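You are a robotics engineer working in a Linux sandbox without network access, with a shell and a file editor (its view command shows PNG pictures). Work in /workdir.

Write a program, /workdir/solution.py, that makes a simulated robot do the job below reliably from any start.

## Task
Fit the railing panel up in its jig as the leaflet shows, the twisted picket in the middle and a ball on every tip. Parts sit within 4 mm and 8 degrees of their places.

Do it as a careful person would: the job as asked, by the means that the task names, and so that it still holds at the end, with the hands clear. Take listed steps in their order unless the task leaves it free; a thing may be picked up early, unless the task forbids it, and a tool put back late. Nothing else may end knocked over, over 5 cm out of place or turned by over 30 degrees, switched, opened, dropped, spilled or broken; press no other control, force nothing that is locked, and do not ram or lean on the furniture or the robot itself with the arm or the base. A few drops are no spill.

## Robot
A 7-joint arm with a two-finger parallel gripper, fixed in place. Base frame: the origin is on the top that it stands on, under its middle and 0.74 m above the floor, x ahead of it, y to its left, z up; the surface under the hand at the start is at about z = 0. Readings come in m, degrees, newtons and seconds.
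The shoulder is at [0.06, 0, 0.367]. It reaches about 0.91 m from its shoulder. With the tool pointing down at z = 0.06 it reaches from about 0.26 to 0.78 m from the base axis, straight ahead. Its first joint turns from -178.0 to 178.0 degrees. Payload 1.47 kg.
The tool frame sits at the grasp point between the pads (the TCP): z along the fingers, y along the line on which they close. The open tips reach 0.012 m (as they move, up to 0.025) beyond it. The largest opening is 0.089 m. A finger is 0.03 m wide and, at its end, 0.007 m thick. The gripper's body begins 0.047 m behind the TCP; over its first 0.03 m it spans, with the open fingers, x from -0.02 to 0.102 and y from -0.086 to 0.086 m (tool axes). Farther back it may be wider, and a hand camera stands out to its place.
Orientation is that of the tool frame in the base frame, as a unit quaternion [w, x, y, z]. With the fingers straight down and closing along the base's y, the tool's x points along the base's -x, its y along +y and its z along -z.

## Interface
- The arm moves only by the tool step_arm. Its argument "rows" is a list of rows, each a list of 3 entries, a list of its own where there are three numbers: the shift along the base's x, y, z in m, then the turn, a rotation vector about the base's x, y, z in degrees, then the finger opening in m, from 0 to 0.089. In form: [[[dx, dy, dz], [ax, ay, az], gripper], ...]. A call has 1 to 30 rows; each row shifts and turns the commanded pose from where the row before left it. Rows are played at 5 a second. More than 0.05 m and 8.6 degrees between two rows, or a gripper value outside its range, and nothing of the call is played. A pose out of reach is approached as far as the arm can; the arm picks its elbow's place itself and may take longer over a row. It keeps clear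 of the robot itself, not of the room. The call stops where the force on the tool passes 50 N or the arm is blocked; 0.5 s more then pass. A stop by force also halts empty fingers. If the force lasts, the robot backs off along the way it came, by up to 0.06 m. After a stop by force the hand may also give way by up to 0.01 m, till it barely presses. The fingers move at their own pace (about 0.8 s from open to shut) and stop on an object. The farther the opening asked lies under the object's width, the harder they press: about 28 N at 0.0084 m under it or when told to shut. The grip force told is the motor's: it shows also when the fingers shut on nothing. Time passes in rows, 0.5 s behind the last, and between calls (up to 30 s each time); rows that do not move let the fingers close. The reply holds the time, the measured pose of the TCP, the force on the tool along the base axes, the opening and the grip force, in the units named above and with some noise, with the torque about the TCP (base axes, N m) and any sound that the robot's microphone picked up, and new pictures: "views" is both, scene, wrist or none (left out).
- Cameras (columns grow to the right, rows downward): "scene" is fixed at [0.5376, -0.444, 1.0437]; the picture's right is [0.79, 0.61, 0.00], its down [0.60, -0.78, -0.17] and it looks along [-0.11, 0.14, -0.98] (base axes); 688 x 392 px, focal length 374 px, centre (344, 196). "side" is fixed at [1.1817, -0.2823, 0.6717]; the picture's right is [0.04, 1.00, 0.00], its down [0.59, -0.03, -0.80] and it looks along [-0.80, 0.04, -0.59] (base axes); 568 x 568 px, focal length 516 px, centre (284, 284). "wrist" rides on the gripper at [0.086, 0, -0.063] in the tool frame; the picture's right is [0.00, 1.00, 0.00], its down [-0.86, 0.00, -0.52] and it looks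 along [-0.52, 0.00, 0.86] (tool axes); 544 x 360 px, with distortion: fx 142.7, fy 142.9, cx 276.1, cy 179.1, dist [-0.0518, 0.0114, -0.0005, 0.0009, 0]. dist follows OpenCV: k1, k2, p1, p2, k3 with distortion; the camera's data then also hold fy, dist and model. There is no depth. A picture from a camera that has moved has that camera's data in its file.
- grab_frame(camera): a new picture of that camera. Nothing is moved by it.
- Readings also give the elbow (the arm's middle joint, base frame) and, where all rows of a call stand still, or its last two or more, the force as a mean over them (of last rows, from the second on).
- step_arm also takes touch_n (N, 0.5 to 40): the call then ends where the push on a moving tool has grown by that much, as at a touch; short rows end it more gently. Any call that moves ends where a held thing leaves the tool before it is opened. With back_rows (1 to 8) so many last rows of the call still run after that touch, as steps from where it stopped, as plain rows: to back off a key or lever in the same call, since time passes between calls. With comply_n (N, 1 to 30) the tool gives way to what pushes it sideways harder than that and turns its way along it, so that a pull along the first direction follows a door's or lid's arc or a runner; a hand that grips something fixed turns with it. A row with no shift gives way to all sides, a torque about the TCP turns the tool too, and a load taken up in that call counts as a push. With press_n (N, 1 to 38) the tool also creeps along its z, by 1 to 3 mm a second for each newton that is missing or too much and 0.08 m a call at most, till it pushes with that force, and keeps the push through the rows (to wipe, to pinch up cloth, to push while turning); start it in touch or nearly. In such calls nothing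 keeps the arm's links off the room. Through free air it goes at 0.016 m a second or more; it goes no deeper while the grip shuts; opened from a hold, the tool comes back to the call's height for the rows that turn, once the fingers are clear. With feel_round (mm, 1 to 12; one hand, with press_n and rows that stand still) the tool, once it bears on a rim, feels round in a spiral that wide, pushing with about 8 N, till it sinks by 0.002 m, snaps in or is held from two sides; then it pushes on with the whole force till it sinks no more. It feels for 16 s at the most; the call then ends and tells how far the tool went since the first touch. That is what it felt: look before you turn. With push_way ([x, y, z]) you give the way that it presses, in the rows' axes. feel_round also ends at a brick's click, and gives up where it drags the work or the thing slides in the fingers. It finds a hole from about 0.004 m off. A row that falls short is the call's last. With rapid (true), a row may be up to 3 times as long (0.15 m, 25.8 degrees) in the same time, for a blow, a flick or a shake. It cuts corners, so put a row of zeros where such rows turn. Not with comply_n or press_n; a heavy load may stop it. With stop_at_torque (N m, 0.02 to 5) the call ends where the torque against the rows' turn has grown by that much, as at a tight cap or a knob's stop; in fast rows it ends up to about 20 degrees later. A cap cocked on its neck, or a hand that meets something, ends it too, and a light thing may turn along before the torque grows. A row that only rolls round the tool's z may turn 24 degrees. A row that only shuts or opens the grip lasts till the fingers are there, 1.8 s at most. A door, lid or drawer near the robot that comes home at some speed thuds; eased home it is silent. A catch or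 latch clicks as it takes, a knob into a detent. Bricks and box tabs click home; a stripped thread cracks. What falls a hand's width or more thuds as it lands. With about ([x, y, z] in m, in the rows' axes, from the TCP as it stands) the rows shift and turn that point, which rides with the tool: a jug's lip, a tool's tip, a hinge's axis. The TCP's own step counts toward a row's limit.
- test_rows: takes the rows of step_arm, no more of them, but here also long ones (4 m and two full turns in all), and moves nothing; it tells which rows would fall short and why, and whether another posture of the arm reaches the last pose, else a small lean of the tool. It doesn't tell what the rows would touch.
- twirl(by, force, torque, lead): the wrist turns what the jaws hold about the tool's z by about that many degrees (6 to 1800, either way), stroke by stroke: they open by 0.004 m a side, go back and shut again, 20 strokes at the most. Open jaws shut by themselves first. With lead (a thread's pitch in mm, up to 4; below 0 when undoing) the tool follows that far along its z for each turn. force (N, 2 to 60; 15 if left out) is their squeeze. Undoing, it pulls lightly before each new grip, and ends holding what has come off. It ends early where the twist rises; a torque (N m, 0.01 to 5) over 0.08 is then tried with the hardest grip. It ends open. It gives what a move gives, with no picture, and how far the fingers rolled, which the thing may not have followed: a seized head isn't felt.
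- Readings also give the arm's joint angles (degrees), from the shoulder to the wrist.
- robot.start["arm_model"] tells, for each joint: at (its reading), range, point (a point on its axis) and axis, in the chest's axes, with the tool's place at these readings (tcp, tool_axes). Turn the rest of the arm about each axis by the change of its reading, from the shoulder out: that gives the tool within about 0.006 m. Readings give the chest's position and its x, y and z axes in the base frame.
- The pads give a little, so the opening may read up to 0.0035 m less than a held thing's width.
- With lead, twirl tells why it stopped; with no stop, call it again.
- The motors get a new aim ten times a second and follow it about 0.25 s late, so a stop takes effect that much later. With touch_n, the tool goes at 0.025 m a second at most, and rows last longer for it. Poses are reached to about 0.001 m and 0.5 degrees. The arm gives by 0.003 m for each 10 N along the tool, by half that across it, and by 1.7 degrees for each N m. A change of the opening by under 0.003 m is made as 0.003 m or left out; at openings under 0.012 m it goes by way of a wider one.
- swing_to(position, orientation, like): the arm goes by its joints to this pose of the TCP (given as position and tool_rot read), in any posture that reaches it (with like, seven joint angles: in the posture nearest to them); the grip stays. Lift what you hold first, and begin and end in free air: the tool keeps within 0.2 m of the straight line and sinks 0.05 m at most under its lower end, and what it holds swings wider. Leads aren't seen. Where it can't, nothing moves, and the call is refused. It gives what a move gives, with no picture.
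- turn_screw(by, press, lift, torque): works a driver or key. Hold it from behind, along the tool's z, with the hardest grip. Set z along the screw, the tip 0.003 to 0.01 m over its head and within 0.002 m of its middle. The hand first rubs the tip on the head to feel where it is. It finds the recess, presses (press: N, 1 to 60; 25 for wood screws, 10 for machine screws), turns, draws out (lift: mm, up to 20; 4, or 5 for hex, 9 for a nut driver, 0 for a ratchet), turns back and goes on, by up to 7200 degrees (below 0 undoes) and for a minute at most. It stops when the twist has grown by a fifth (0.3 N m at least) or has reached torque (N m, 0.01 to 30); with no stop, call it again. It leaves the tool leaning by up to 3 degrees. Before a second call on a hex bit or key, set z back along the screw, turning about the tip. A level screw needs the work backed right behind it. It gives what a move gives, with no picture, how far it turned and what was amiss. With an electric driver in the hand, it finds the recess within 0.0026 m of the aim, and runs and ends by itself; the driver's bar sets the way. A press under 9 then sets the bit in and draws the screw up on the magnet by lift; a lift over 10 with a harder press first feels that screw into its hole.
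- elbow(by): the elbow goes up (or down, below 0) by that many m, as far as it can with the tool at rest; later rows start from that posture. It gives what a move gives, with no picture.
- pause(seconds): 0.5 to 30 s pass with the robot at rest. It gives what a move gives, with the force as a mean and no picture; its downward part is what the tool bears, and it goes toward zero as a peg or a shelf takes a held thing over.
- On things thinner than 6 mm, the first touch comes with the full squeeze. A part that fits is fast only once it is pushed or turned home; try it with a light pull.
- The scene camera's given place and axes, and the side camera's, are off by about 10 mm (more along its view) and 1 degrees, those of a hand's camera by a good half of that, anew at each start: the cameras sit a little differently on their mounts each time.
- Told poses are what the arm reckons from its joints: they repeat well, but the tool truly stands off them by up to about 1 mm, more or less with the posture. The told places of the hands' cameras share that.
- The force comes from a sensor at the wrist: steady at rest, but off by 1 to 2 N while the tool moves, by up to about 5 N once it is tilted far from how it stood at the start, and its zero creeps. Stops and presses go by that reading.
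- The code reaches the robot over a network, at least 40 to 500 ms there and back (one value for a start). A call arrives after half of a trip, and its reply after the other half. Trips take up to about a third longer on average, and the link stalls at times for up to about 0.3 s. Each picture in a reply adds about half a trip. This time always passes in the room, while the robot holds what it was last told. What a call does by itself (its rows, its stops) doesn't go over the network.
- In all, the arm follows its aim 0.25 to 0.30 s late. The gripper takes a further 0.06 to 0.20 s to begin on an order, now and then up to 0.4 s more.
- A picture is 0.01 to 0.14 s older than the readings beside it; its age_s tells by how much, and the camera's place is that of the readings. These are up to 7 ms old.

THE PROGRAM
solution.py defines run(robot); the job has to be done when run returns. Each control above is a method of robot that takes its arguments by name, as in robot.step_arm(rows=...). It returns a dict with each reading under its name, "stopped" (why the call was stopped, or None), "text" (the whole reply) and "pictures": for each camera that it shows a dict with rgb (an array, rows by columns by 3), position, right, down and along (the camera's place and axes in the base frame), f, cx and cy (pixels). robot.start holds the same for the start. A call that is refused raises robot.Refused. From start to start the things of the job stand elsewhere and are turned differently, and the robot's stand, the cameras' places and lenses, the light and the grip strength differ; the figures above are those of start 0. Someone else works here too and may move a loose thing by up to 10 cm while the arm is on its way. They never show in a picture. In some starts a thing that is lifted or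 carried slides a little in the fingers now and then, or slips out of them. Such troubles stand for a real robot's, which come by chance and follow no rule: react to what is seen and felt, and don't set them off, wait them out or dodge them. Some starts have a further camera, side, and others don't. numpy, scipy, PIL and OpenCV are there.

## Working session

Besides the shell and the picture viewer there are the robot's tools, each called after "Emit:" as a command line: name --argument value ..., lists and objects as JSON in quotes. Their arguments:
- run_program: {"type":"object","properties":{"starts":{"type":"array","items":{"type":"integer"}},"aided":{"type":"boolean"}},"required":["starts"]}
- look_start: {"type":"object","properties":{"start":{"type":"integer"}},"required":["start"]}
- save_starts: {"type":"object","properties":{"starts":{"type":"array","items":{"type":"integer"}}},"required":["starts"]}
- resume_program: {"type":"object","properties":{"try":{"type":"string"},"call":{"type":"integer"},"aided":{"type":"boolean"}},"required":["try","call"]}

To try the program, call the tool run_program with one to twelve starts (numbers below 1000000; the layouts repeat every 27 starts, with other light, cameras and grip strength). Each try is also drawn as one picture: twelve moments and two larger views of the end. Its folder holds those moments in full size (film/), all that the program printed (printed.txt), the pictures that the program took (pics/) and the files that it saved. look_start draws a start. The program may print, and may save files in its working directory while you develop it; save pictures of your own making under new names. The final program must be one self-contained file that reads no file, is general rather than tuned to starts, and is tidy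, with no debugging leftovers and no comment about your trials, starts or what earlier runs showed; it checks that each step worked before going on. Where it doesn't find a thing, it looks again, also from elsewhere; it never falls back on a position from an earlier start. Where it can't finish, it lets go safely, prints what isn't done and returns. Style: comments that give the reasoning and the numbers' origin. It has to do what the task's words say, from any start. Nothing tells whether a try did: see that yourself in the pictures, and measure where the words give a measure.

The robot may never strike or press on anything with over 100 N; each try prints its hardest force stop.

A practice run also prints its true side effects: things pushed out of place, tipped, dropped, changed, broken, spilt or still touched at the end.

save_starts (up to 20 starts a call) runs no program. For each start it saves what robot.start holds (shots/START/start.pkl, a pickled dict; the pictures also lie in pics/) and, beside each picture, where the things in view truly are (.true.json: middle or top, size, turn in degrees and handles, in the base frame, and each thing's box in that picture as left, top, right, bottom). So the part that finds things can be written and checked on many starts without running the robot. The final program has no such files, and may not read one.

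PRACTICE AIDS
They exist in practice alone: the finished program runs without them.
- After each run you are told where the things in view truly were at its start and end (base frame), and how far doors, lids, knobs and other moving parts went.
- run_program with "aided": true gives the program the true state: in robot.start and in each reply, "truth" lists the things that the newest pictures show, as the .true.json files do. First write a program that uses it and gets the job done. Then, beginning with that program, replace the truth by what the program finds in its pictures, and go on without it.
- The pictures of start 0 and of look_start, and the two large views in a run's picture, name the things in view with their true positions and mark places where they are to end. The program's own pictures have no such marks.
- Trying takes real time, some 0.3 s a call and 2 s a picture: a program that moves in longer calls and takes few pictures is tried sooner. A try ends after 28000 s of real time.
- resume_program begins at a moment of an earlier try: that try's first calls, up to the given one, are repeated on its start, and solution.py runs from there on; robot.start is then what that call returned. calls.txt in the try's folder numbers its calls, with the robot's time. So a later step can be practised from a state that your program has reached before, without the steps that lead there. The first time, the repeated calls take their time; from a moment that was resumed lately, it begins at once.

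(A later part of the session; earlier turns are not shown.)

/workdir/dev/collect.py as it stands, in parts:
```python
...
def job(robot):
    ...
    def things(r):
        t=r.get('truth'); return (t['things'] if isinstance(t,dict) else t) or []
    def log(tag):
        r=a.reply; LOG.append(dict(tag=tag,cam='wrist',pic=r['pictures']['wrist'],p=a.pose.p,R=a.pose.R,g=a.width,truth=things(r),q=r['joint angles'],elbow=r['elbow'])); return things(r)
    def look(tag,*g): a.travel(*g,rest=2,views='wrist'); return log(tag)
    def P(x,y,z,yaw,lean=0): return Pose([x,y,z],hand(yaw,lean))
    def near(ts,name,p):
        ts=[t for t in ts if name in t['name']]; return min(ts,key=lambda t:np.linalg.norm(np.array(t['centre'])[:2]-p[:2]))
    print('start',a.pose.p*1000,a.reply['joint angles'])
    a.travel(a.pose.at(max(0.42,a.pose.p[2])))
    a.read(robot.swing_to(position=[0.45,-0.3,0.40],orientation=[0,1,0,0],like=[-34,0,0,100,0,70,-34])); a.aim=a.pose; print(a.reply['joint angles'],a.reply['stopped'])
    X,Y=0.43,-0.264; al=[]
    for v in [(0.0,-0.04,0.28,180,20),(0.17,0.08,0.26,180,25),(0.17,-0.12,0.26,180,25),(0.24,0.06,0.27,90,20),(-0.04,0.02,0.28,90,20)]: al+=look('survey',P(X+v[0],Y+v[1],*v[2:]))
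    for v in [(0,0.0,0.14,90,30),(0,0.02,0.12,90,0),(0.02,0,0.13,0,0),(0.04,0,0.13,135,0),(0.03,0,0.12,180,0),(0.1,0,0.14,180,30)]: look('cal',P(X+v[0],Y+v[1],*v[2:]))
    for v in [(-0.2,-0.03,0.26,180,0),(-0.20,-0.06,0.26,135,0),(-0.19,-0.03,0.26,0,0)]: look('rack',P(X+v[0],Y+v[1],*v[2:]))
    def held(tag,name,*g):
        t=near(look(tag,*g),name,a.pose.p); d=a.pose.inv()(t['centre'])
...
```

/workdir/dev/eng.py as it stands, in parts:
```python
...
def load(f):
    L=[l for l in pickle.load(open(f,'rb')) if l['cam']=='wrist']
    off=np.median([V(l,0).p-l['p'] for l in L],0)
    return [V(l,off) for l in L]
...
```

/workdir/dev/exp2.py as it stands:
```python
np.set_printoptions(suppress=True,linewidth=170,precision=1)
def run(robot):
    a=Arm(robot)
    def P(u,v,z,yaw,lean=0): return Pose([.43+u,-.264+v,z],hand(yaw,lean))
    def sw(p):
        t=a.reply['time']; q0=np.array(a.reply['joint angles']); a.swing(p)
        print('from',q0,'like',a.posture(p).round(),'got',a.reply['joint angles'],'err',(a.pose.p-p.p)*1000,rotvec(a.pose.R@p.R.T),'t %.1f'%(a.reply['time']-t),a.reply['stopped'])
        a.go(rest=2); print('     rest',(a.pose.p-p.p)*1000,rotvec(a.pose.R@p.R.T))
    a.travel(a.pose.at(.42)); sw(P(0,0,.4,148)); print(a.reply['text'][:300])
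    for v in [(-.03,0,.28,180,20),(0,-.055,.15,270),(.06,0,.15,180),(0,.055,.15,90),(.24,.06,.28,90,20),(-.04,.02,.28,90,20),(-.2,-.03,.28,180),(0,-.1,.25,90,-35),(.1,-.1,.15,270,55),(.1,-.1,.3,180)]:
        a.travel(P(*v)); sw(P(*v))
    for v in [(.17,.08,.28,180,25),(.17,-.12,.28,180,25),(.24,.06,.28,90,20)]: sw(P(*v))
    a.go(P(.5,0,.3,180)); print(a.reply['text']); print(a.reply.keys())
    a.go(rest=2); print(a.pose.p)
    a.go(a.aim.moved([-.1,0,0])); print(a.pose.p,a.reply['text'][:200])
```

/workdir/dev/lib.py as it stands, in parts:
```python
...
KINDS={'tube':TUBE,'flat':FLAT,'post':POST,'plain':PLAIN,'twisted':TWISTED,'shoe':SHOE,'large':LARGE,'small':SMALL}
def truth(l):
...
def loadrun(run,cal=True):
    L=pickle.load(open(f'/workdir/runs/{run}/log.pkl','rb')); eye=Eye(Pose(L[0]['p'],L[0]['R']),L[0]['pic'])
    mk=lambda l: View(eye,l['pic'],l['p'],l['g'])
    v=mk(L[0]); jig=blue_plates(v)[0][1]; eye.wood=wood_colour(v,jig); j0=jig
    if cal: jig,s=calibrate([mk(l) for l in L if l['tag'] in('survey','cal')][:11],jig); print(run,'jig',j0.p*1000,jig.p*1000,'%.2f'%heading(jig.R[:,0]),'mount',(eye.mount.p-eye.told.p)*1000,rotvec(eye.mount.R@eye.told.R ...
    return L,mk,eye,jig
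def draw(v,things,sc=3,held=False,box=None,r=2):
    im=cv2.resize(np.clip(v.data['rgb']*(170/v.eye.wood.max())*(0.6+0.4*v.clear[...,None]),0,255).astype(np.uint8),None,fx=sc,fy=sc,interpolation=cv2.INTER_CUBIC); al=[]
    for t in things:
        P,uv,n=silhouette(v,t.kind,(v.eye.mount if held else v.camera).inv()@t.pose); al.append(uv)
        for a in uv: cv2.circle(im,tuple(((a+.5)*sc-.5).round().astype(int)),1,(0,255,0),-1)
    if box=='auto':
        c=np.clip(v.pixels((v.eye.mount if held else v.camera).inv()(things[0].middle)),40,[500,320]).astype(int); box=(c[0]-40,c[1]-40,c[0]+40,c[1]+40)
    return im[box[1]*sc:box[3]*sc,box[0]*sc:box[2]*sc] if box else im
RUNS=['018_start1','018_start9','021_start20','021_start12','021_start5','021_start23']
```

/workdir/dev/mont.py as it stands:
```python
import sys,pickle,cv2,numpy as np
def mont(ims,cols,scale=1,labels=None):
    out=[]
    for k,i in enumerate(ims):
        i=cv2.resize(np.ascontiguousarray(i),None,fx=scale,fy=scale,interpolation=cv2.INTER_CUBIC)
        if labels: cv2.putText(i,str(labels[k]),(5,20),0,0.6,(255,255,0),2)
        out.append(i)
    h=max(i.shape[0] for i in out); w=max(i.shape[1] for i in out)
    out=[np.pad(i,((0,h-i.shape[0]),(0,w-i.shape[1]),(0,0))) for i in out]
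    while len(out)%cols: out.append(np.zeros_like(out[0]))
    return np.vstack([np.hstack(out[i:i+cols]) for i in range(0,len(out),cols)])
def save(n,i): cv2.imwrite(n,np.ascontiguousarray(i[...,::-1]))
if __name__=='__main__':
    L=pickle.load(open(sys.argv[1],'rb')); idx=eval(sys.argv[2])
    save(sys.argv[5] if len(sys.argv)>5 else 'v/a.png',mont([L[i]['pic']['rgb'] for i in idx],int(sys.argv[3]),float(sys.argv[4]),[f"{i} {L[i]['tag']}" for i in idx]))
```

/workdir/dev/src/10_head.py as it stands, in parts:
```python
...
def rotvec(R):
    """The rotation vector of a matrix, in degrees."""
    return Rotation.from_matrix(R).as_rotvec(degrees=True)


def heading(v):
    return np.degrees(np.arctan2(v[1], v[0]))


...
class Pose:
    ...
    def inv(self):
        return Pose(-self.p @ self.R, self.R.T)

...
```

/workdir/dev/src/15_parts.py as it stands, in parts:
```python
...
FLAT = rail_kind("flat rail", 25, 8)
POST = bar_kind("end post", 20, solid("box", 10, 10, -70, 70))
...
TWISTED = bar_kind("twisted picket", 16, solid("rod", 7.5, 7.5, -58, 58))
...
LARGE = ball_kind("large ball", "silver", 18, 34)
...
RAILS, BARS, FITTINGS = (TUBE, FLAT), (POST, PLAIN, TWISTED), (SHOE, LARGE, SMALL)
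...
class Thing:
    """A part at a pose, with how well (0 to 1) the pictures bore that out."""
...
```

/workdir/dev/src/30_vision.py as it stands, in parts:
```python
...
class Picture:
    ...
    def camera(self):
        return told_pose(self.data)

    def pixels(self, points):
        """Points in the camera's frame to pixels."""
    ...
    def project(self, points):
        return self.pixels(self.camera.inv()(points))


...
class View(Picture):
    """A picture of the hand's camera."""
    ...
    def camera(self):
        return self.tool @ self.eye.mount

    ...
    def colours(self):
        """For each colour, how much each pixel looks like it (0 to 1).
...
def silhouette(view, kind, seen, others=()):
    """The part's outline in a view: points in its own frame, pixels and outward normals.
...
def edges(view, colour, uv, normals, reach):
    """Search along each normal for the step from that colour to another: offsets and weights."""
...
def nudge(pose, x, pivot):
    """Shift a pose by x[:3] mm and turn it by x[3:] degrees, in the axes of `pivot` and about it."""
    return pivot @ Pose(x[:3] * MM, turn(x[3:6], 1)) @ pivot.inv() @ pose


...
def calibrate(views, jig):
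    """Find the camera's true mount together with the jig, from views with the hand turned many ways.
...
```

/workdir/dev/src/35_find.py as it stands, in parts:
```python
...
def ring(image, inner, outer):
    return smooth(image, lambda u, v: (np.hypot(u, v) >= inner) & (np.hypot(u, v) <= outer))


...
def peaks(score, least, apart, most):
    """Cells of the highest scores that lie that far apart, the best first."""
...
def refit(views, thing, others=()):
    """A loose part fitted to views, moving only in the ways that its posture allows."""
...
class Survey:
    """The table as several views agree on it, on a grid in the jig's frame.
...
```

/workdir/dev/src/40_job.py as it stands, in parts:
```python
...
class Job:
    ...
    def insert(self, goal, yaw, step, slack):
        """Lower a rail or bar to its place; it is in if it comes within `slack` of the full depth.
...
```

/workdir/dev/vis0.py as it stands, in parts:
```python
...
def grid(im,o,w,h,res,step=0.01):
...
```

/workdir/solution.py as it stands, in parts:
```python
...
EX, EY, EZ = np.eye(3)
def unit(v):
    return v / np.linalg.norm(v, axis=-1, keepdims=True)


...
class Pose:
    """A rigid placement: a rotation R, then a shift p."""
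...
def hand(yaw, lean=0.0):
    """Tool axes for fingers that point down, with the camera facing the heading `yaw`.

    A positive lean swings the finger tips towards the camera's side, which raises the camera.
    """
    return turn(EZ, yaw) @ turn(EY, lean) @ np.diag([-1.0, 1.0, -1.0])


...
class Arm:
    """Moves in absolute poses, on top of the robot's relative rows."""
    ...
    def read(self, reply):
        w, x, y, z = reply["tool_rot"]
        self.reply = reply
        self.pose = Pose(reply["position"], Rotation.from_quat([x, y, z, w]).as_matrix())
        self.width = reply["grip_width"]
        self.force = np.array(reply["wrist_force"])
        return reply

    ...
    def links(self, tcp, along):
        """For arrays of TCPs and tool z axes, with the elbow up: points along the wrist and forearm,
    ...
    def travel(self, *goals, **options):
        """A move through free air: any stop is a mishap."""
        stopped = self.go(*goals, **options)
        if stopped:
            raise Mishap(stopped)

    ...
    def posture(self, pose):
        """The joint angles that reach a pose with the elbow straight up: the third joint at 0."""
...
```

Emit:
run_program --starts '[0]' --aided true

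```text
start 0: the program crashed; ended at 58 s after 30 calls; force stops 0; side effects: none; picture: runs/025_start0/film.png
truly, at the start (base frame, m): punched tube rail middle [0.419, -0.363, 0.01], turned -4.0 degrees; punched flat rail middle [0.392, -0.468, 0.013], turned -5.0 degrees; end post middle [0.17, -0.374, 0.098], turned 0.0 degrees; end post middle [0.17, -0.324, 0.098], turned 0.0 degrees; plain picket middle [0.17, -0.274, 0.094], turned 0.0 degrees; twisted picket middle [0.17, -0.224, 0.094], turned 0.0 degrees; plain picket middle [0.17, -0.174, 0.094], turned 0.0 degrees; cast picket shoe middle [0.667, -0.453, 0.012], turned -28.0 degrees; cast picket shoe middle [0.735, -0.341, 0.012], turned -26.0 degrees; large ball finial middle [0.668, -0.294, 0.026], turned 10.0 degrees; small ball finial middle [0.598, -0.151, 0.02], turned 35.0 degrees; small ball finial middle [0.684, -0.232, 0.02], turned 11.0 degrees; small ball finial middle [0.711, -0.182, 0.02], turned 14.0 degrees; large ball finial middle [0.605, -0.421, 0.026], turned 6.0 degrees
truly, at the end (base frame, m): punched tube rail middle [0.419, -0.363, 0.01], turned -4.0 degrees; punched flat rail middle [0.392, -0.468, 0.013], turned -5.0 degrees; end post middle [0.17, -0.374, 0.098], turned 0.0 degrees; end post middle [0.17, -0.324, 0.098], turned 0.0 degrees; plain picket middle [0.17, -0.274, 0.094], turned 0.0 degrees; twisted picket middle [0.17, -0.224, 0.094], turned 0.0 degrees; plain picket middle [0.17, -0.174, 0.094], turned 0.0 degrees; cast picket shoe middle [0.667, -0.453, 0.012], turned -28.0 degrees; cast picket shoe middle [0.735, -0.341, 0.012], turned -26.0 degrees; large ball finial middle [0.668, -0.294, 0.026], turned 10.0 degrees; small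 ball finial middle [0.598, -0.151, 0.02], turned 35.0 degrees; small ball finial middle [0.684, -0.232, 0.02], turned 11.0 degrees; small ball finial middle [0.711, -0.182, 0.02], turned 14.0 degrees; large ball finial middle [0.605, -0.421, 0.026], turned 6.0 degrees
8.8  22.2 -13.1 120.4   8.2  38.1 -37.6] like [-31.  22.   0. 120.   0.  38. -32.] got [-31.3, 21.7, -0.3, 120.5, 0.3, 37.8, -31.9] err [0.  0.3 0. ] [-0.  -0.1  0.1] t 1.2 None
     rest [0.  0.2 0. ] [ 0.1 -0.1  0.1]
from [-14.8  10.2 -14.3 138.3   5.2  31.7  56.9] like [-29.  10.   0. 138.  -0.  32.  61.] got [-28.9, 9.9, -0.5, 138.4, 0.5, 31.5, 60.3] err [ 0.3  0.8 -0.4] [ 0.1 -0.2 -0.2] t 1.2 None
     rest [ 0.1  0.5 -0.5] [ 0.1 -0.2 -0.2]
from [ -9.6  33.3  -3.7  81.3 -19.8  62.8  86. ] like [-12.  33.   0.  82. -22.  63.  88.] got [-11.4, 33.2, -1.1, 81.4, -21.4, 63.1, 87.0] err [-0.3  0.2  0.4] [0.  0.4 0. ] t 1.0 None
     rest [-0.2  0.2  0.3] [0.  0.4 0. ]
from [-19.8 -14.4  -9.7 143.5 -28.9  44.   80.6] like [-29. -14.   0. 143. -26.  43.  78.] got [-27.3, -14.1, -2.3, 143.6, -26.5, 43.2, 78.8] err [-0.1 -0.2 -0.5] [-0.  -0.3 -0. ] t 1.1 None
     rest [-0.2 -0.2 -0.4] [-0.1 -0.3 -0. ]
from [-16.9 -29.  -40.3 146.  -21.7  58.8 -42.2] like [-60. -22.   0. 147.   0.  55. -60.] got [-58.8, -22.3, -1.0, 147.0, -0.5, 55.2, -59.6] err [0.2 0.  0.1] [-0.1  0.   0.1] t 1.7 None
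     rest [ 0.2 -0.1  0.4] [-0.2  0.   0.1]
from [-58.8  37.1   6.9  79.3  16.4  92.3  34.3] like [-54.  37.   0.  79.  20.  93.  32.] got [-53.7, 36.9, -0.3, 79.1, 19.9, 93.2, 31.8] err [-0.1 -0.1 -0.3] [-0.1 -0.   0.1] t 1.0 None
     rest [-0.4 -0.3 -0.4] [-0.1 -0.   0.1]
Traceback (most recent call last):
  File "solution.py", line 352, in run
    a.travel(P(*v)); sw(P(*v))
                     ~~^^^^^^^
  File "solution.py", line 347, in sw
    t=a.reply['time']; q0=np.array(a.reply['joint angles']); a.swing(p)
                                                             ~~~~~~~^^^
  File "solution.py", line 339, in swing
    self.read(self.robot.swing_to(position=pose.p.tolist(), orientation=[w, x, y, z],
              ~~~~~~~~~~~~~~~~~~~^^^^^^^^^^^^^^^^^^^^^^^^^^^^^^^^^^^^^^^^^^^^^^^^^^^^
Refused: it found no way there; nothing moved
```

```bash
cd /workdir && cat runs/025_start0/printed.txt | cut -c1-330 | head -32
```

```text
from [-64.8   1.2  -0.1 100.3   0.   78.5 115. ] like [-35.  -5.   0. 110.   0.  75.  -3.] got [-33.9, -4.9, -1.4, 110.4, -0.4, 74.4, -3.2] err [0.1 0.3 0.2] [-0.2  0.1 -0. ] t 3.3 None
     rest [0.  0.1 0.2] [-0.2  0.1 -0. ]
time: 5.5
position: [0.43, -0.2639, 0.4002]
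tool_rot: [0.002, 0.961, -0.276, 0.0]
wrist_force: [0.0, -0.3, -0.5]
mean force: [-0.05, -0.27, -0.42]
wrist_torque: [0.04, -0.01, 0.01]
grip_width: 0.0888
finger_force: 0.1
joint angles: [-34.0, -4.9, -1.4, 110.4, -0.3, 74.5, -3.2]
elbow: [0.0819, -0.0159
from [-28.5 -13.1 -13.7 143.9  18.3  35.3 -56.3] like [-42. -13.   0. 144.  23.  36. -59.] got [-38.4, -12.8, -3.9, 143.7, 21.7, 36.2, -58.6] err [0.1 0.2 0. ] [ 0.2 -0.   0.3] t 1.2 None
     rest [0.1 0.1 0.1] [ 0.2 -0.   0.3]
from [ -40.    19.2   -0.8  124.5    0.6   36.3 -131.2] like [ -41.   19.    0.  124.    0.   36. -131.] got [-40.0, 19.4, -0.8, 124.3, 0.7, 36.3, -131.1] err [-0.1 -0.2 -0.5] [-0.  -0.2 -0.2] t 0.9 None
     rest [ 0.  -0.2 -0.4] [-0.  -0.2 -0.2]
from [-18.8  22.2 -13.1 120.4   8.2  38.1 -37.6] like [-31.  22.   0. 120.   0.  38. -32.] got [-31.3, 21.7, -0.3, 120.5, 0.3, 37.8, -31.9] err [0.  0.3 0. ] [-0.  -0.1  0.1] t 1.2 None
     rest [0.  0.2 0. ] [ 0.1 -0.1  0.1]
from [-14.8  10.2 -14.3 138.3   5.2  31.7  56.9] like [-29.  10.   0. 138.  -0.  32.  61.] got [-28.9, 9.9, -0.5, 138.4, 0.5, 31.5, 60.3] err [ 0.3  0.8 -0.4] [ 0.1 -0.2 -0.2] t 1.2 None
     rest [ 0.1  0.5 -0.5] [ 0.1 -0.2 -0.2]
from [ -9.6  33.3  -3.7  81.3 -19.8  62.8  86. ] like [-12.  33.   0.  82. -22.  63.  88.] got [-11.4, 33.2, -1.1, 81.4, -21.4, 63.1, 87.0] err [-0.3  0.2  0.4] [0.  0.4 0. ] t 1.0 None
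     rest [-0.2  0.2  0.3] [0.  0.4 0. ]
from [-19.8 -14.4  -9.7 143.5 -28.9  44.   80.6] like [-29. -14.   0. 143. -26.  43.  78.] got [-27.3, -14.1, -2.3, 143.6, -26.5, 43.2, 78.8] err [-0.1 -0.2 -0.5] [-0.  -0.3 -0. ] t 1.1 None
     rest [-0.2 -0.2 -0.4] [-0.1 -0.3 -0. ]
from [-16.9 -29.  -40.3 146.  -21.7  58.8 -42.2] like [-60. -22.   0. 147.   0.  55. -60.] got [-58.8, -22.3, -1.0, 147.0, -0.5, 55.2, -59.6] err [0.2 0.  0.1] [-0.1  0.   0.1] t 1.7 None
     rest [ 0.2 -0.1  0.4] [-0.2  0.   0.1]
from [-58.8  37.1   6.9  79.3  16.4  92.3  34.3] like [-54.  37.   0.  79.  20.  93.  32.] got [-53.7, 36.9, -0.3, 79.1, 19.9, 93.2, 31.8] err [-0.1 -0.1 -0.3] [-0.1 -0.   0.1] t 1.0 None
     rest [-0.4 -0.3 -0.4] [-0.1 -0.   0.1]
Traceback (most recent call last):
```

```bash
cd /workdir && python3 - <<'E'
import sys,pickle; sys.path.insert(0,'dev')
from lib import *
class R: start=pickle.load(open('/workdir/shots/0/start.pkl','rb'))
a=Arm(R)
def P(u,v,z,yaw,lean=0): return Pose([.43+u,-.264+v,z],hand(yaw,lean))
def info(p):
    pts,spare,bend=a.links(p.p[None],p.R[None,:,2]); w=pts[0,0]; f=unit(w-pts[0,-1]); right=unit(np.cross(f,EZ)); down=np.cross(f,right)
    return 'q',a.posture(p).round(),'bend %.0f down %.0f spare %.0f'%(bend[0],np.degrees(np.arcsin(down@p.R[:,2])),spare[0]*1000)
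print(*info(P(.1,-.1,.15,270,55)))
for u,v in((0,-.1),(.15,-.1),(.25,-.1)):
  for yaw in range(0,360,45): print(u,v,yaw,*info(P(u,v,.03,yaw,55)))
E
python3 - <<'E'
s=open('/workdir/dev/exp2.py').read()
a=s.index('    for v in [(-.03'); b=s.index('    for v in [(.17,.08')
open('/workdir/dev/exp2.py','w').write(s[:a]+"    a.travel(P(0,0,.28,180))\n"+s[b:].replace('print(a.reply.keys())','').replace("print(a.reply['text']);","print(a.reply['stopped'],[l for l in a.reply['text'].split('\\n')][-3:],a.reply.keys(),a.pose.p*1000)").replace("a.pose.p","a.pose.p*1000"))
E
cat dev/src/[12]*.py dev/exp2.py > solution.py
```

```text
q [ -52.   82.    0.   22.   36.  113. -137.] bend 128 down 37 spare -30
0 -0.1 0 q [-32.  84.   0.  39. -27. 106. 153.] bend 117 down 52 spare 7
0 -0.1 45 q [-26.  57.   0.  94. -56.  69. 150.] bend 75 down 36 spare 126
0 -0.1 90 q [ -30.   44.    0.  121. -110.   49.  163.] bend 46 down -8 spare 237
0 -0.1 135 q [-44.  62.   0. 133.   1. -69.   0.] bend 33 down -33 spare 265
0 -0.1 180 q [ -58.   44.    0.  122.  111.   48. -163.] bend 45 down -9 spare 238
0 -0.1 225 q [ -63.   56.    0.   95.   57.   68. -150.] bend 75 down 35 spare 129
0 -0.1 270 q [ -58.   82.    0.   42.   27.  105. -153.] bend 116 down 52 spare 9
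0 -0.1 315 q [ -45.   90.    0.   23.    0.  113. -180.] bend 134 down 46 spare -42
0.15 -0.1 0 q [-25.  89.   0.  22. -26.  92. 153.] bend 128 down 44 spare -123
0.15 -0.1 45 q [-18.  95.   0.  22. -47.  94. 127.] bend 103 down 41 spare -3
0.15 -0.1 90 q [-22.  58.   0.  93. -89.  49. 143.] bend 50 down 7 spare 126
0.15 -0.1 135 q [-28.  65.   0. 110.  18. -50.  -2.] bend 20 down -17 spare 158
0.15 -0.1 180 q [-55.  71.   0.  90. -69. -46.  22.] bend 35 down -9 spare 157
0.15 -0.1 225 q [ -51.   69.    0.   70.   62.   68. -135.] bend 74 down 31 spare 60
0.15 -0.1 270 q [ -49.   92.    0.   22.   37.   93. -140.] bend 119 down 44 spare -77
0.15 -0.1 315 q [ -38.   87.    0.   23.    8.   91. -172.] bend 135 down 45 spare -153
0.25 -0.1 0 q [-23.  89.   0.  22. -25.  74. 155.] bend 131 down 44 spare -213
0.25 -0.1 45 q [-17.  94.   0.  22. -49.  75. 127.] bend 106 down 41 spare -96
0.25 -0.1 90 q [-18.  73.   0.  63. -75.  54. 125.] bend 57 down 18 spare 45
0.25 -0.1 135 q [-21.  73.   0.  85.  35. -36. -15.] bend 14 down -8 spare 89
0.25 -0.1 180 q [-47.  84.   0.  57. -84. -37.  51.] bend 28 down -4 spare 92
0.25 -0.1 225 q [ -45.   94.    0.   25.   58.   74. -114.] bend 80 down 33 spare 1
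0.25 -0.1 270 q [ -42.   92.    0.   22.   43.   75. -135.] bend 116 down 42 spare -145
0.25 -0.1 315 q [ -34.   88.    0.   23.   13.   73. -167.] bend 135 down 44 spare -233
```

Emit:
run_program --starts '[0]' --aided true

```text
start 0: the program ran to its end; ended at 23 s after 13 calls; force stops 0; side effects: none; picture: runs/026_start0/film.png
truly, at the start (base frame, m): punched tube rail middle [0.419, -0.363, 0.01], turned -4.0 degrees; punched flat rail middle [0.392, -0.468, 0.013], turned -5.0 degrees; end post middle [0.17, -0.374, 0.098], turned 0.0 degrees; end post middle [0.17, -0.324, 0.098], turned 0.0 degrees; plain picket middle [0.17, -0.274, 0.094], turned 0.0 degrees; twisted picket middle [0.17, -0.224, 0.094], turned 0.0 degrees; plain picket middle [0.17, -0.174, 0.094], turned 0.0 degrees; cast picket shoe middle [0.667, -0.453, 0.012], turned -28.0 degrees; cast picket shoe middle [0.735, -0.341, 0.012], turned -26.0 degrees; large ball finial middle [0.668, -0.294, 0.026], turned 10.0 degrees; small ball finial middle [0.598, -0.151, 0.02], turned 35.0 degrees; small ball finial middle [0.684, -0.232, 0.02], turned 11.0 degrees; small ball finial middle [0.711, -0.182, 0.02], turned 14.0 degrees; large ball finial middle [0.605, -0.421, 0.026], turned 6.0 degrees
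truly, at the end (base frame, m): punched tube rail middle [0.419, -0.363, 0.01], turned -4.0 degrees; punched flat rail middle [0.392, -0.468, 0.013], turned -5.0 degrees; end post middle [0.17, -0.374, 0.098], turned 0.0 degrees; end post middle [0.17, -0.324, 0.098], turned 0.0 degrees; plain picket middle [0.17, -0.274, 0.094], turned 0.0 degrees; twisted picket middle [0.17, -0.224, 0.094], turned 0.0 degrees; plain picket middle [0.17, -0.174, 0.094], turned 0.0 degrees; cast picket shoe middle [0.667, -0.453, 0.012], turned -28.0 degrees; cast picket shoe middle [0.735, -0.341, 0.012], turned -26.0 degrees; large ball finial middle [0.668, -0.294, 0.026], turned 10.0 degrees; small ball finial middle [0.598, -0.151, 0.02], turned 35.0 degrees; small ball finial middle [0.684, -0.232, 0.02], turned 11.0 degrees; small ball finial middle [0.711, -0.182, 0.02], turned 14.0 degrees; large ball finial middle [0.605, -0.421, 0.026], turned 6.0 degrees; leaflet middle [0.54, 0.12, 0.133], turned 7.0 degrees
from [-64.8   1.2  -0.1 100.3   0.   78.5 115. ] like [-35.  -5.   0. 110.   0.  75.  -3.] got [-33.9, -4.9, -1.4, 110.4, -0.4, 74.4, -3.2] err [0.1 0.3 0.2] [-0.2  0.1 -0. ] t 3.3 None
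     rest [0.  0.1 0.2] [-0.2  0.1 -0. ]
time: 5.5
position: [0.43, -0.2639, 0.4002]
tool_rot: [0.002, 0.961, -0.276, 0.0]
wrist_force: [0.0, -0.3, -0.3]
mean force: [-0.05, -0.27, -0.42]
wrist_torque: [0.02, -0.01, 0.0]
grip_width: 0.0888
finger_force: 0.1
joint angles: [-34.0, -4.9, -1.4, 110.4, -0.3, 74.5, -3.2]
elbow: [0.0819, -0.0159,
from [-32.7   0.3  -2.9 124.6   0.   55.1 -35.5] like [-20.   9.   0. 123.  19.  26. -36.] got [-25.0, 9.1, 5.0, 122.8, 17.9, 25.8, -34.9] err [ 0.3  0.8 -0.6] [0.1 0.1 0.1] t 1.6 None
     rest [ 0.1  0.  -0.4] [ 0.2 -0.1  0. ]
from [-25.1   9.1   5.1 122.9  18.3  25.6 -35.3] like [-39.  27.   0.  96.  24.  40. -55.] got [-38.8, 27.2, -0.3, 95.2, 24.4, 40.6, -55.4] err [-0.6 -0.6 -0.4] [0.1 0.2 0. ] t 1.4 None
     rest [-0.1  0.2  0.6] [0. 0. 0.]
from [-38.7  27.1  -0.4  95.3  24.3  40.5 -55.3] like [-12.  33.   0.  82. -22.  63.  88.] got [-11.5, 33.0, -1.0, 81.8, -21.7, 62.6, 87.3] err [ 0.  -0.3  0. ] [-0.   0.2  0.1] t 4.0 None
     rest [ 0.  -0.1  0. ] [-0.   0.2  0.1]
None ["joints allow a turn about the tool's z of: [140.0, -220.0]", 'chest position: [-0.0002, -0.0002, 0.3671]', 'chest axes: [[1.0, 0.0, 0.0], [0.0, 1.0, 0.0], [0.0, 0.0, 1.0]]'] dict_keys(['stopped', 'text', 'time', 'position', 'tool_rot', 'wrist_force', 'wrist_torque', 'grip_width', 'finger_force', 'joint angles', 'elbow', 'out of reach, approached as far as the arm can', "joints allow a turn about the tool's z of", 'chest position', 'chest axes', 'truth', 'pictures']) [ 771900. -227800.  287300.]
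[ 772.  -227.7  287.7]
[ 671.3 -228.   287.6] time: 22.6
position: [0.6713, -0.228, 0.2876]
tool_rot: [0.047, 0.883, -0.457, 0.096]
wrist_force: [0.3, -0.2, 0.0]
wrist_torque: [0.02, 0.05, 0.0]
grip_width: 0.0888
finger_force: 0.1
joint angles: [
```

```bash
cd /workdir && cat >> dev/lib.py <<'E'
def loadjob(run):
    L=pickle.load(open(f'/workdir/runs/{run}/log.pkl','rb')); c=pickle.load(open(f'/workdir/runs/{run}/cal.pkl','rb'))
    eye=Eye(Pose(L[0]['p'],L[0]['R']),L[0]['pic']); eye.mount=Pose(*c['mount']); eye.wood=c['wood']
    return L,(lambda l: View(eye,l['pic'],l['p'],l['g'])),eye,Pose(*c['jig'])
BYNAME={k.name:k for k in KINDS.values()}
def tracked(l): n,p,R=l['thing']; return Thing(BYNAME[n],Pose(p,R))
E
cd dev; cat > t10.py <<'E'
from lib import *
L,mk,eye,jig=loadjob('024_start0'); ims=[]
for i in (119,120,121,125,126,127):
    v=mk(L[i]); t=tracked(L[i]); tr=min([x for x in truth(L[i]) if x.kind is LARGE],key=lambda x:np.linalg.norm(x.middle-t.middle)); f=refit([v],t)
    c=v.project(tr.middle).astype(int); box=(c[0]-35,c[1]-50,c[0]+35,c[1]+40)
    s=cv2.resize((v.colours['silver'][box[1]:box[3],box[0]:box[2]]*255).astype(np.uint8),None,fx=3,fy=3)
    ims.append(np.vstack([draw(v,[tr],box=box),draw(v,[f],box=box),np.dstack([s]*3)]))
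save('../v/a.png',np.hstack(ims))
E
python3 t10.py
```

```text
(no output)
```

View /workdir/v/a.png

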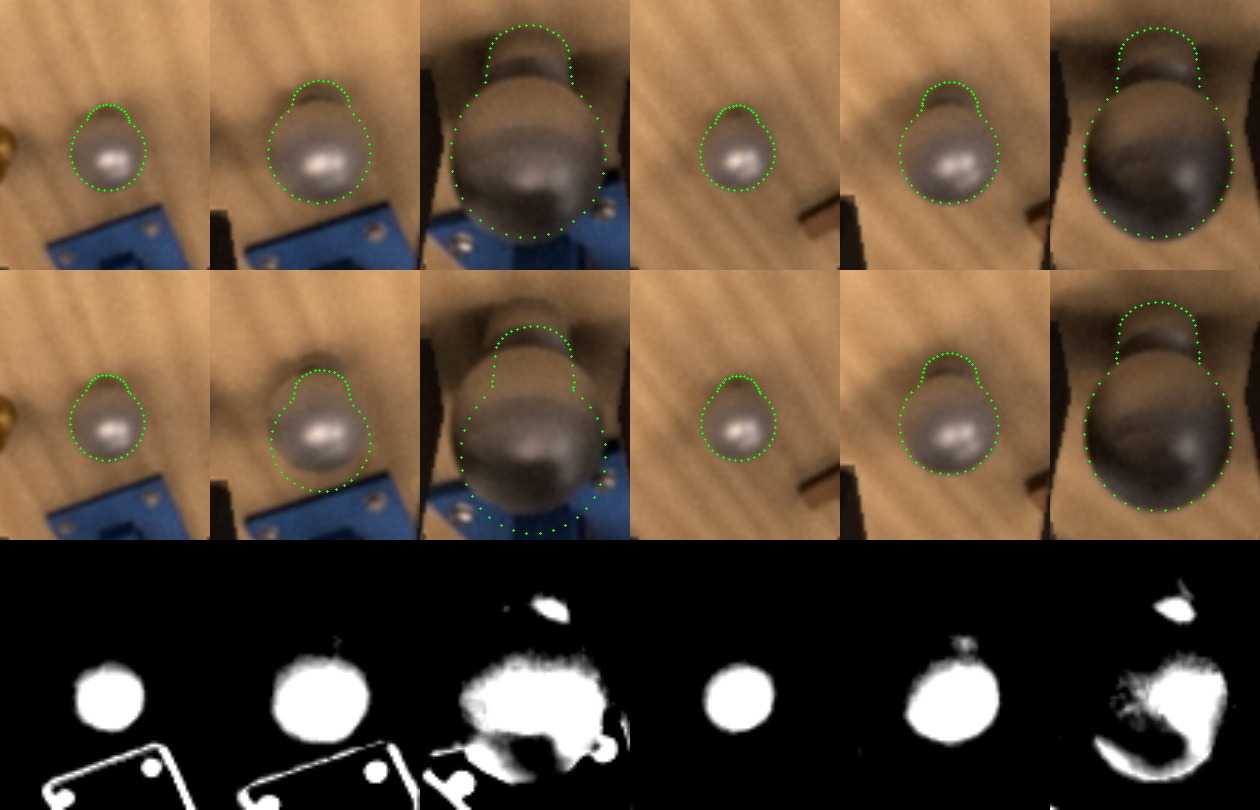

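```bash
cd /workdir/dev; cat > t11.py <<'E'
from lib import *
def truemount(L,mk,eye,jig,tags=None):
    x=np.zeros(6); m0=eye.mount
    for reach in (3,2,1.5):
        rows=[]
        for l in L:
            v=mk(l)
            if 'held' in l and l['held']: continue
            for t in truth(l):
                if t.t['tilt']!=0 or t.kind in(LARGE,TWISTED,FLAT) or np.linalg.norm(t.middle-v.camera.p)>.3: continue
                if t.kind in FITTINGS: 
                    if t.pose.p[2]>.005: continue
                    t.pose.p[2]=0
                pl=lambda x:(v.tool@nudge(m0,x,Pose(m0.p))).inv()@t.pose
                P,uv,n=silhouette(v,t.kind,pl(x))
                if len(P)<10: continue
                o,w=edges(v,t.kind.colour,uv,n,reach)
                J=[np.sum((v.pixels(pl(x+.01*np.eye(6)[i])(P))-uv)*n,1)/.01 for i in range(6)]
                rows.append(np.column_stack(J+[o,w*min(1,20/len(P))]))
        rows=np.vstack(rows); J,o,w=rows[:,:6],rows[:,6],rows[:,7]; s=np.zeros(6)
        for _ in range(6):
            ww=w/(1+((o-J@s)/.6)**2); s=np.linalg.solve(J.T@(ww[:,None]*J),J.T@(ww*o))
        x+=s
    return x
if __name__=='__main__':
  for run in sys.argv[1:]:
    L,mk,eye,jig=loadjob(run); np.set_printoptions(precision=2); x=truemount(L,mk,eye,jig); print(run,'true - calibrated',x)
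    tm=nudge(eye.mount,x,Pose(eye.mount.p)); print('   in-hand error at tip',((eye.mount@tm.inv())([0,0,.015])-[0,0,.015])*1000)
    for name,idx in [('4+1',[1,2,3,4,5]),('4+2',[0,1,2,3,4,5]),('all',range(11))]:
        eye.mount=eye.told; j,s=calibrate([mk(L[i]) for i in idx],jig); print('  ',name,j.p*1000,'%.2f'%heading(j.R[:,0]),(eye.mount.p-tm.p)*1000,rotvec(eye.mount.R@tm.R.T),'tip',((eye.mount@tm.inv())([0,0,.015])-[0,0,.015])*1000)
E
python3 t11.py 024_start0
```

```text
024_start0 true - calibrated [-0.66  0.81  0.83  0.02  0.15  0.26]
   in-hand error at tip [ 0.44 -0.36 -1.07]
   4+1 [ 430.16 -264.01    0.25] 0.28 [ 0.61 -0.69 -0.98] [ 0.   -0.12 -0.2 ] tip [ 0.44 -0.38 -1.17]
   4+2 [ 430.16 -264.01    0.2 ] 0.30 [ 0.61 -0.78 -0.96] [-0.01 -0.12 -0.21] tip [ 0.44 -0.42 -1.15]
   all [ 430.12 -264.04    0.32] 0.06 [ 0.41  0.08 -1.11] [ 0.08 -0.05  0.03] tip [ 0.34 -0.08 -1.2 ]
```

```bash
cd /workdir/dev; cat > t12.py <<'E'
from lib import *
L,mk,eye,jig=loadjob('024_start0')
def rep(views,T):
    for t in T:
        o=[Thing(POST,x.pose) for x in T if x is not t]; s=''
        for K in BARS:
            f=refit(views,Thing(K,Pose(t.pose.p+[.002,-.001,0])),o); s+=' | %s %.2f %s'%(K.name[:5],f.score,(f.pose.p-t.pose.p)*1000)
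        print(t.kind.name[:7],s)
T=[t for t in truth(L[12]) if t.kind in BARS]
rep([mk(l) for l in L[10:14]],T)
for run in RUNS[:4]:
    L2,mk2,eye2,jig2=loadrun(run); rep([mk2(l) for l in L2[4:5]+L2[11:14]],T)
save('../v/a.png',mont([L[i]['pic']['rgb'] for i in (10,11,12,13,63,64)],3,.85))
E
python3 t12.py
```

```text
end pos  | end p 0.82 [ 0.6 -0.3  1.3] | plain 0.37 [-0.6  2.9  2. ] | twist 0.38 [-0.5  3.2  1.9]
end pos  | end p 0.80 [-0.3 -0.4  0.7] | plain 0.39 [-0.9  2.2  1.4] | twist 0.40 [-1.1  1.5  1.3]
plain p  | end p 0.37 [8.4 1.3 7.8] | plain 0.82 [ 0.4 -0.1  0.9] | twist 0.76 [ 0.4 -0.1  0.7]
twisted  | end p 0.30 [ 1.7  6.5 -4.2] | plain 0.60 [-0.   0.1  0.8] | twist 0.63 [-0.1  0.2  0.8]
plain p  | end p 0.35 [ 5.1  3.  -1.6] | plain 0.64 [-0.1 -0.4  0.8] | twist 0.64 [ 0.4 -0.8  0.7]
018_start1 jig [ 438.  -259.5    0. ] [ 428.2 -264.4    0.3] -0.08 mount [-14.5   4.4   5.8] [3.  2.5 0.3] sup 0.90
end pos  | end p 0.88 [-0.9  0.2  2.1] | plain 0.37 [-1.9 -3.3  3.6] | twist 0.29 [-4.7  4.  -0.8]
end pos  | end p 0.89 [-1.5  0.4  1. ] | plain 0.40 [-0.1  3.9  0.3] | twist 0.46 [-0.3  4.4 -1.9]
plain p  | end p 0.40 [-3.2  3.6  1. ] | plain 0.82 [-0.6  0.2  1.5] | twist 0.80 [-0.7  0.   1.4]
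twisted  | end p 0.34 [-3.3  8.3 -2.1] | plain 0.64 [-1.1  1.1 -3.9] | twist 0.67 [-1.4  1.1 -4.1]
plain p  | end p 0.28 [-7.9  9.3 -2.6] | plain 0.67 [-1.4  1.1  0.3] | twist 0.67 [-2.1  1.6 -0.4]
018_start9 jig [ 427.5 -261.     0. ] [ 429.5 -263.2    0.1] 0.06 mount [ 0.1  0.  -1.6] [-4.5  2.7  1.1] sup 0.91
end pos  | end p 0.82 [-0.3  0.4  1.7] | plain 0.36 [-7.5  2.1 -3.4] | twist 0.36 [-7.5  1.7 -3.1]
end pos  | end p 0.86 [-1.1  0.7  1.3] | plain 0.42 [-0.4  4.3  0. ] | twist 0.44 [-0.6  4.4 -0.7]
plain p  | end p 0.39 [-2.7 -4.4  2.3] | plain 0.78 [-0.4  0.6  2.5] | twist 0.68 [-0.6  0.9  2. ]
twisted  | end p 0.22 [-3.3  6.4 -3.9] | plain 0.53 [ 0.4  0.5 -6.2] | twist 0.57 [-0.7  1.  -6.7]
plain p  | end p 0.34 [-6.4  8.6 -3.6] | plain 0.62 [-1.1  0.8  0.3] | twist 0.65 [-1.7  1.2  0.2]
021_start20 jig [ 430.5 -258.     0. ] [ 429.7 -264.3    0. ] -0.05 mount [ 1.   1.2 -4.4] [-4.5 -0.1 -6.9] sup 0.91
end pos  | end p 0.87 [ 0.8 -0.3  1.1] | plain 0.32 [1.8 3.9 2.9] | twist 0.47 [-1.6  4.2  0.5]
end pos  | end p 0.89 [ 1.  -0.4  1. ] | plain 0.45 [0.7 2.6 2.5] | twist 0.45 [0.8 2.2 2.5]
plain p  | end p 0.47 [7.3 1.3 6.6] | plain 0.88 [ 0.4 -0.1  1.3] | twist 0.89 [ 0.4 -0.   0.7]
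twisted  | end p 0.41 [ 4.3  5.  -4. ] | plain 0.70 [ 0.7  0.  -2. ] | twist 0.72 [ 1.  -0.1 -5.1]
plain p  | end p 0.40 [ 5.6  2.9 -0.8] | plain 0.69 [ 0.8 -0.5  1.8] | twist 0.65 [ 1.4 -1.   1.7]
021_start12 jig [ 423.  -268.5    0. ] [ 429.  -263.4    0. ] 0.02 mount [10.1 -5.6 -4.5] [-1.7 -1.   1.1] sup 0.90
end pos  | end p 0.82 [0.2 0.9 0.9] | plain 0.32 [-2.6  3.4  1.7] | twist 0.46 [-3.9  4.5 -2.5]
end pos  | end p 0.85 [0.2 0.7 0.8] | plain 0.42 [2.4 3.9 1.8] | twist 0.43 [2.8 3.3 1.8]
plain p  | end p 0.32 [6.7 1.1 5.3] | plain 0.86 [0.3 0.9 1. ] | twist 0.82 [0.3 0.8 0.9]
twisted  | end p 0.39 [ 6.2  5.7 -0.9] | plain 0.64 [ 0.5  1.  -5.7] | twist 0.65 [ 0.8  0.8 -5.7]
plain p  | end p 0.38 [5.9 3.6 0.1] | plain 0.66 [0.5 0.2 1.4] | twist 0.62 [0.7 0.1 1.3]
```

View /workdir/v/a.png

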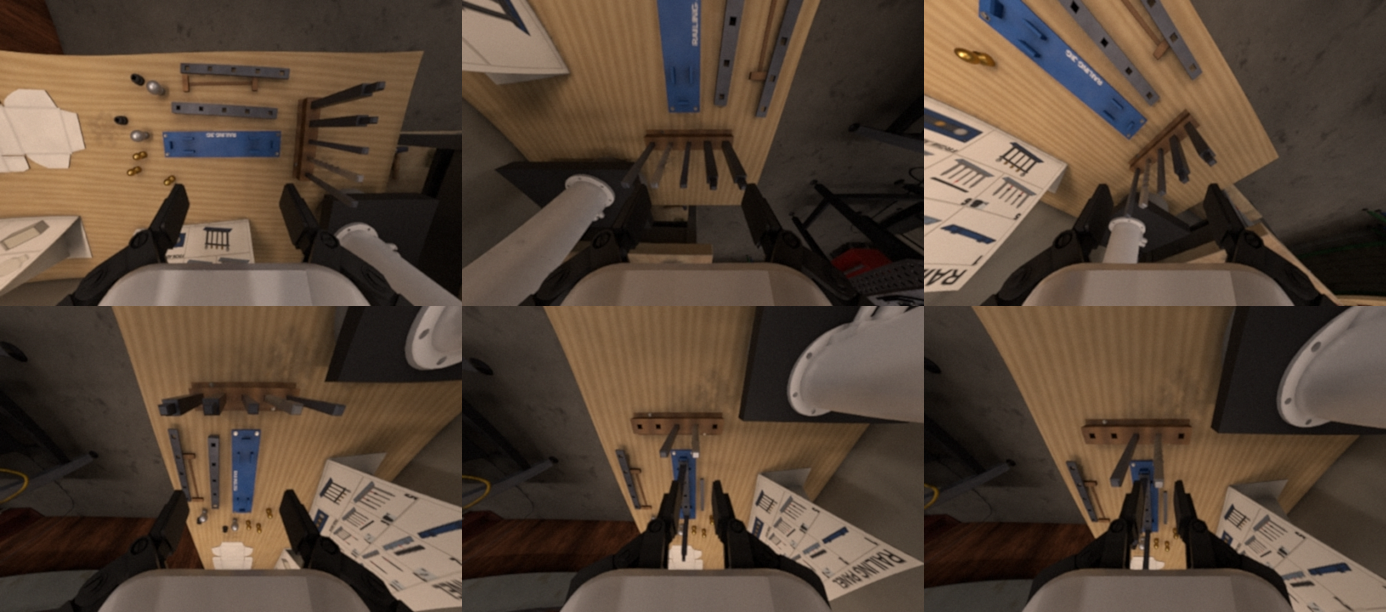

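```bash
cd /workdir/dev; cat > t13.py <<'E'
from lib import *
L,mk,eye,jig=loadjob('024_start0')
ims=[]
def rep(views,jig):
    S=Survey(views,jig)
    layers = [S.layers("iron", z) for z in np.arange(0.05, 0.18, 0.02)]
    iron, seen = np.array(layers).transpose(1, 0, 2, 3, 4)
    each = ((iron * seen).sum(0) + 0.7) / (seen.sum(0) + 1)
    score = (each.min(0) + each.mean(0)) / 2
    score = (ring(score, 0, 0.004) - ring(score, 0.016, 0.024))
    print([(tuple(np.round(S.grid[c][:2]*1000).astype(int).tolist()),round(float(score[c]),2)) for c in peaks(score,.1,.025,9)])
    ims.append(np.hstack([(np.clip(e[90:250,50:130],0,1)*255).astype(np.uint8) for e in [*each,score]]))
rep([mk(l) for l in L[10:14]],jig); rep([mk(l) for l in L[24:28]],jig)
for run in RUNS[:4]:
    L2,mk2,eye2,jig2=loadrun(run); rep([mk2(l) for l in L2[4:5]+L2[11:14]],jig2)
cv2.imwrite('../v/a.png',cv2.resize(np.hstack([np.vstack(ims[:3]),np.vstack(ims[3:])]),None,fx=1.6,fy=1.6))
E
python3 t13.py | grep -v jig
```

```text
[((174, -275), 0.77), ((172, -327), 0.69), ((170, -175), 0.61), ((163, -377), 0.5), ((-4, -602), 0.49), ((1006, -597), 0.47), ((1002, 93), 0.47), ((864, 92), 0.41), ((-7, -32), 0.39)]
[((174, -275), 0.77), ((174, -327), 0.68), ((170, -175), 0.61), ((-4, -602), 0.5), ((1006, -597), 0.47), ((1002, 93), 0.47), ((163, -377), 0.46), ((-7, -28), 0.42), ((858, 92), 0.41)]
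[((170, -274), 0.7), ((168, -376), 0.65), ((174, -324), 0.62), ((-8, -600), 0.47), ((1002, -601), 0.47), ((1003, 89), 0.47), ((174, -226), 0.46), ((839, 89), 0.4), ((285, 90), 0.4)]
[((171, -274), 0.7), ((170, -376), 0.63), ((174, -324), 0.62), ((-6, -600), 0.5), ((1004, -599), 0.47), ((1003, 91), 0.47), ((699, 91), 0.41), ((-6, -516), 0.4), ((167, -224), 0.39)]
[((174, -274), 0.76), ((172, -376), 0.67), ((176, -328), 0.66), ((172, -178), 0.6), ((168, -222), 0.55), ((1003, -601), 0.5), ((-7, -600), 0.5), ((1004, 89), 0.47), ((-6, -30), 0.38)]
[((173, -274), 0.77), ((173, -324), 0.69), ((171, -176), 0.6), ((163, -376), 0.53), ((171, -224), 0.51), ((-7, -600), 0.5), ((1003, -599), 0.47), ((1003, 91), 0.47), ((-7, -30), 0.46)]
```

View /workdir/v/a.png

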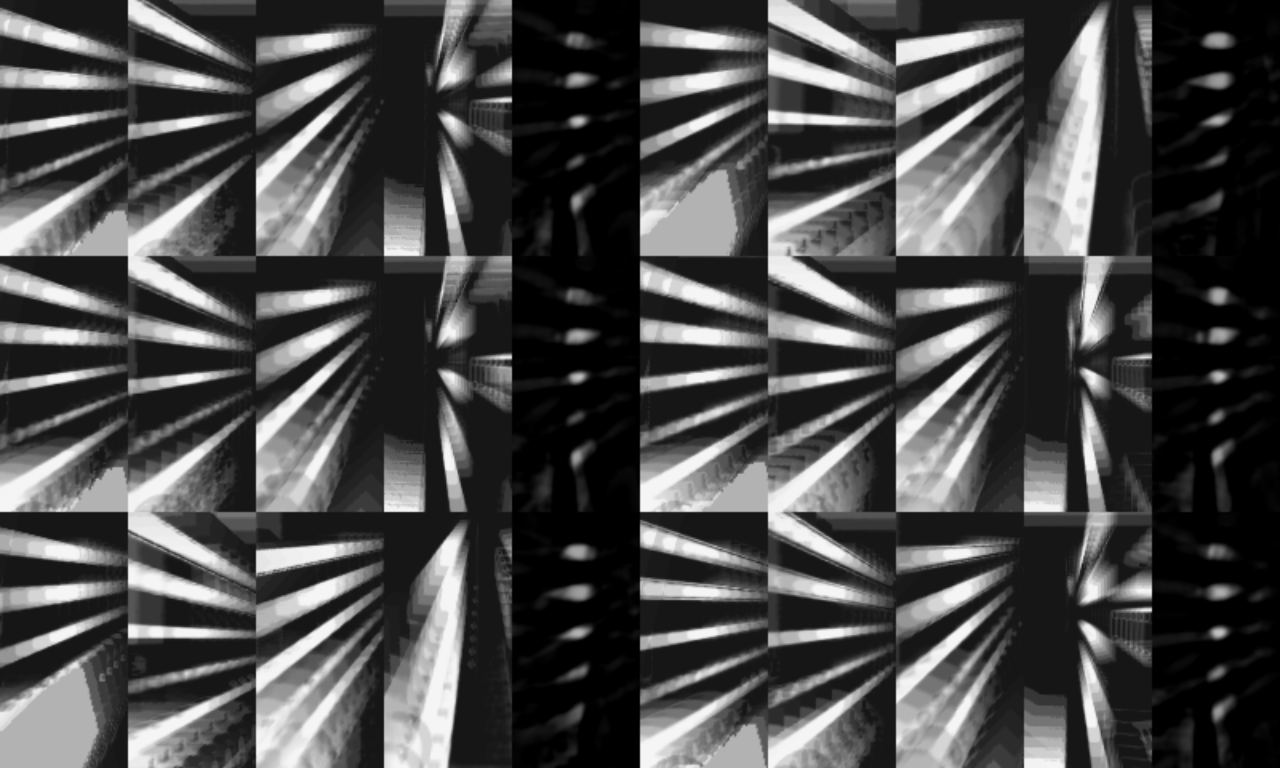

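```bash
cd /workdir && python3 - <<'E'
import pickle,numpy as np
for s in range(27):
    r=pickle.load(open(f'shots/{s}/start.pkl','rb')); print(s,np.round(np.array(r['position'])*1000).astype(int),np.round(r['joint angles']).astype(int),end=' | ' if s%2==0 else '\n')
E
```

```text
0 [ 266 -440  360] [-65   2   0 109   0  69 115] | 1 [ 104 -427  361] [-87  -9   3 121   1  68  96]
2 [ 317 -296  346] [-55 -16   6 130   2  66 130] | 3 [ 334 -393  359] [-54   1  -1 111   0  68 125]
4 [ 172 -394  286] [-78  -9   4 134   1  55 106] | 5 [ 294 -281  340] [-55 -20   5 135   2  65 128]
6 [ 428 -177  306] [-44 -11  17 132   4  59 151] | 7 [ 278 -371  297] [-62  -6   3 128   0  57 120]
8 [ 240 -473  301] [-67   8  -2 111   0  60 110] | 9 [437  30 338] [  82  -47  -61  130  -40   80 -140]
10 [460  44 318] [  87  -41  -68  128  -39   74 -142] | 11 [ 509 -160  283] [  6   5 -26 120   2  56 159]
12 [ 192 -354  359] [-74 -19   4 131   1  68 109] | 13 [ 134 -406  282] [-84  -8   4 133   1  54 100]
14 [ 231 -381  366] [-70 -11   4 122   1  69 114] | 15 [ 274 -293  268] [-60 -16   6 144   2  52 125]
16 [ 310 -181  290] [-52 -31  15 151   9  60 137] | 17 [ 196 -435  337] [-74  -3   2 118   0  64 107]
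18 [ 156 -414  268] [-78  -4   2 132   0  52 103] | 19 [423  38 310] [  48  -25  -39  139  -17   62 -159]
20 [ 176 -316  345] [-42 -30 -24 139 -12  69 121] | 21 [ 434 -160  305] [-50 -12  26 132   6  59 152]
22 [ 482 -230  266] [-31   6   2 120   0  54 151] | 23 [472 -23 354] [  80  -41  -66  122  -37   80 -152]
24 [448 290 311] [  27    4   10  115   -1   61 -143] | 25 [456 -82 358] [-99 -50  64 122  44  86 131]
26 [ 194 -449  305] [-73   1   0 119   0  60 106] | 
```

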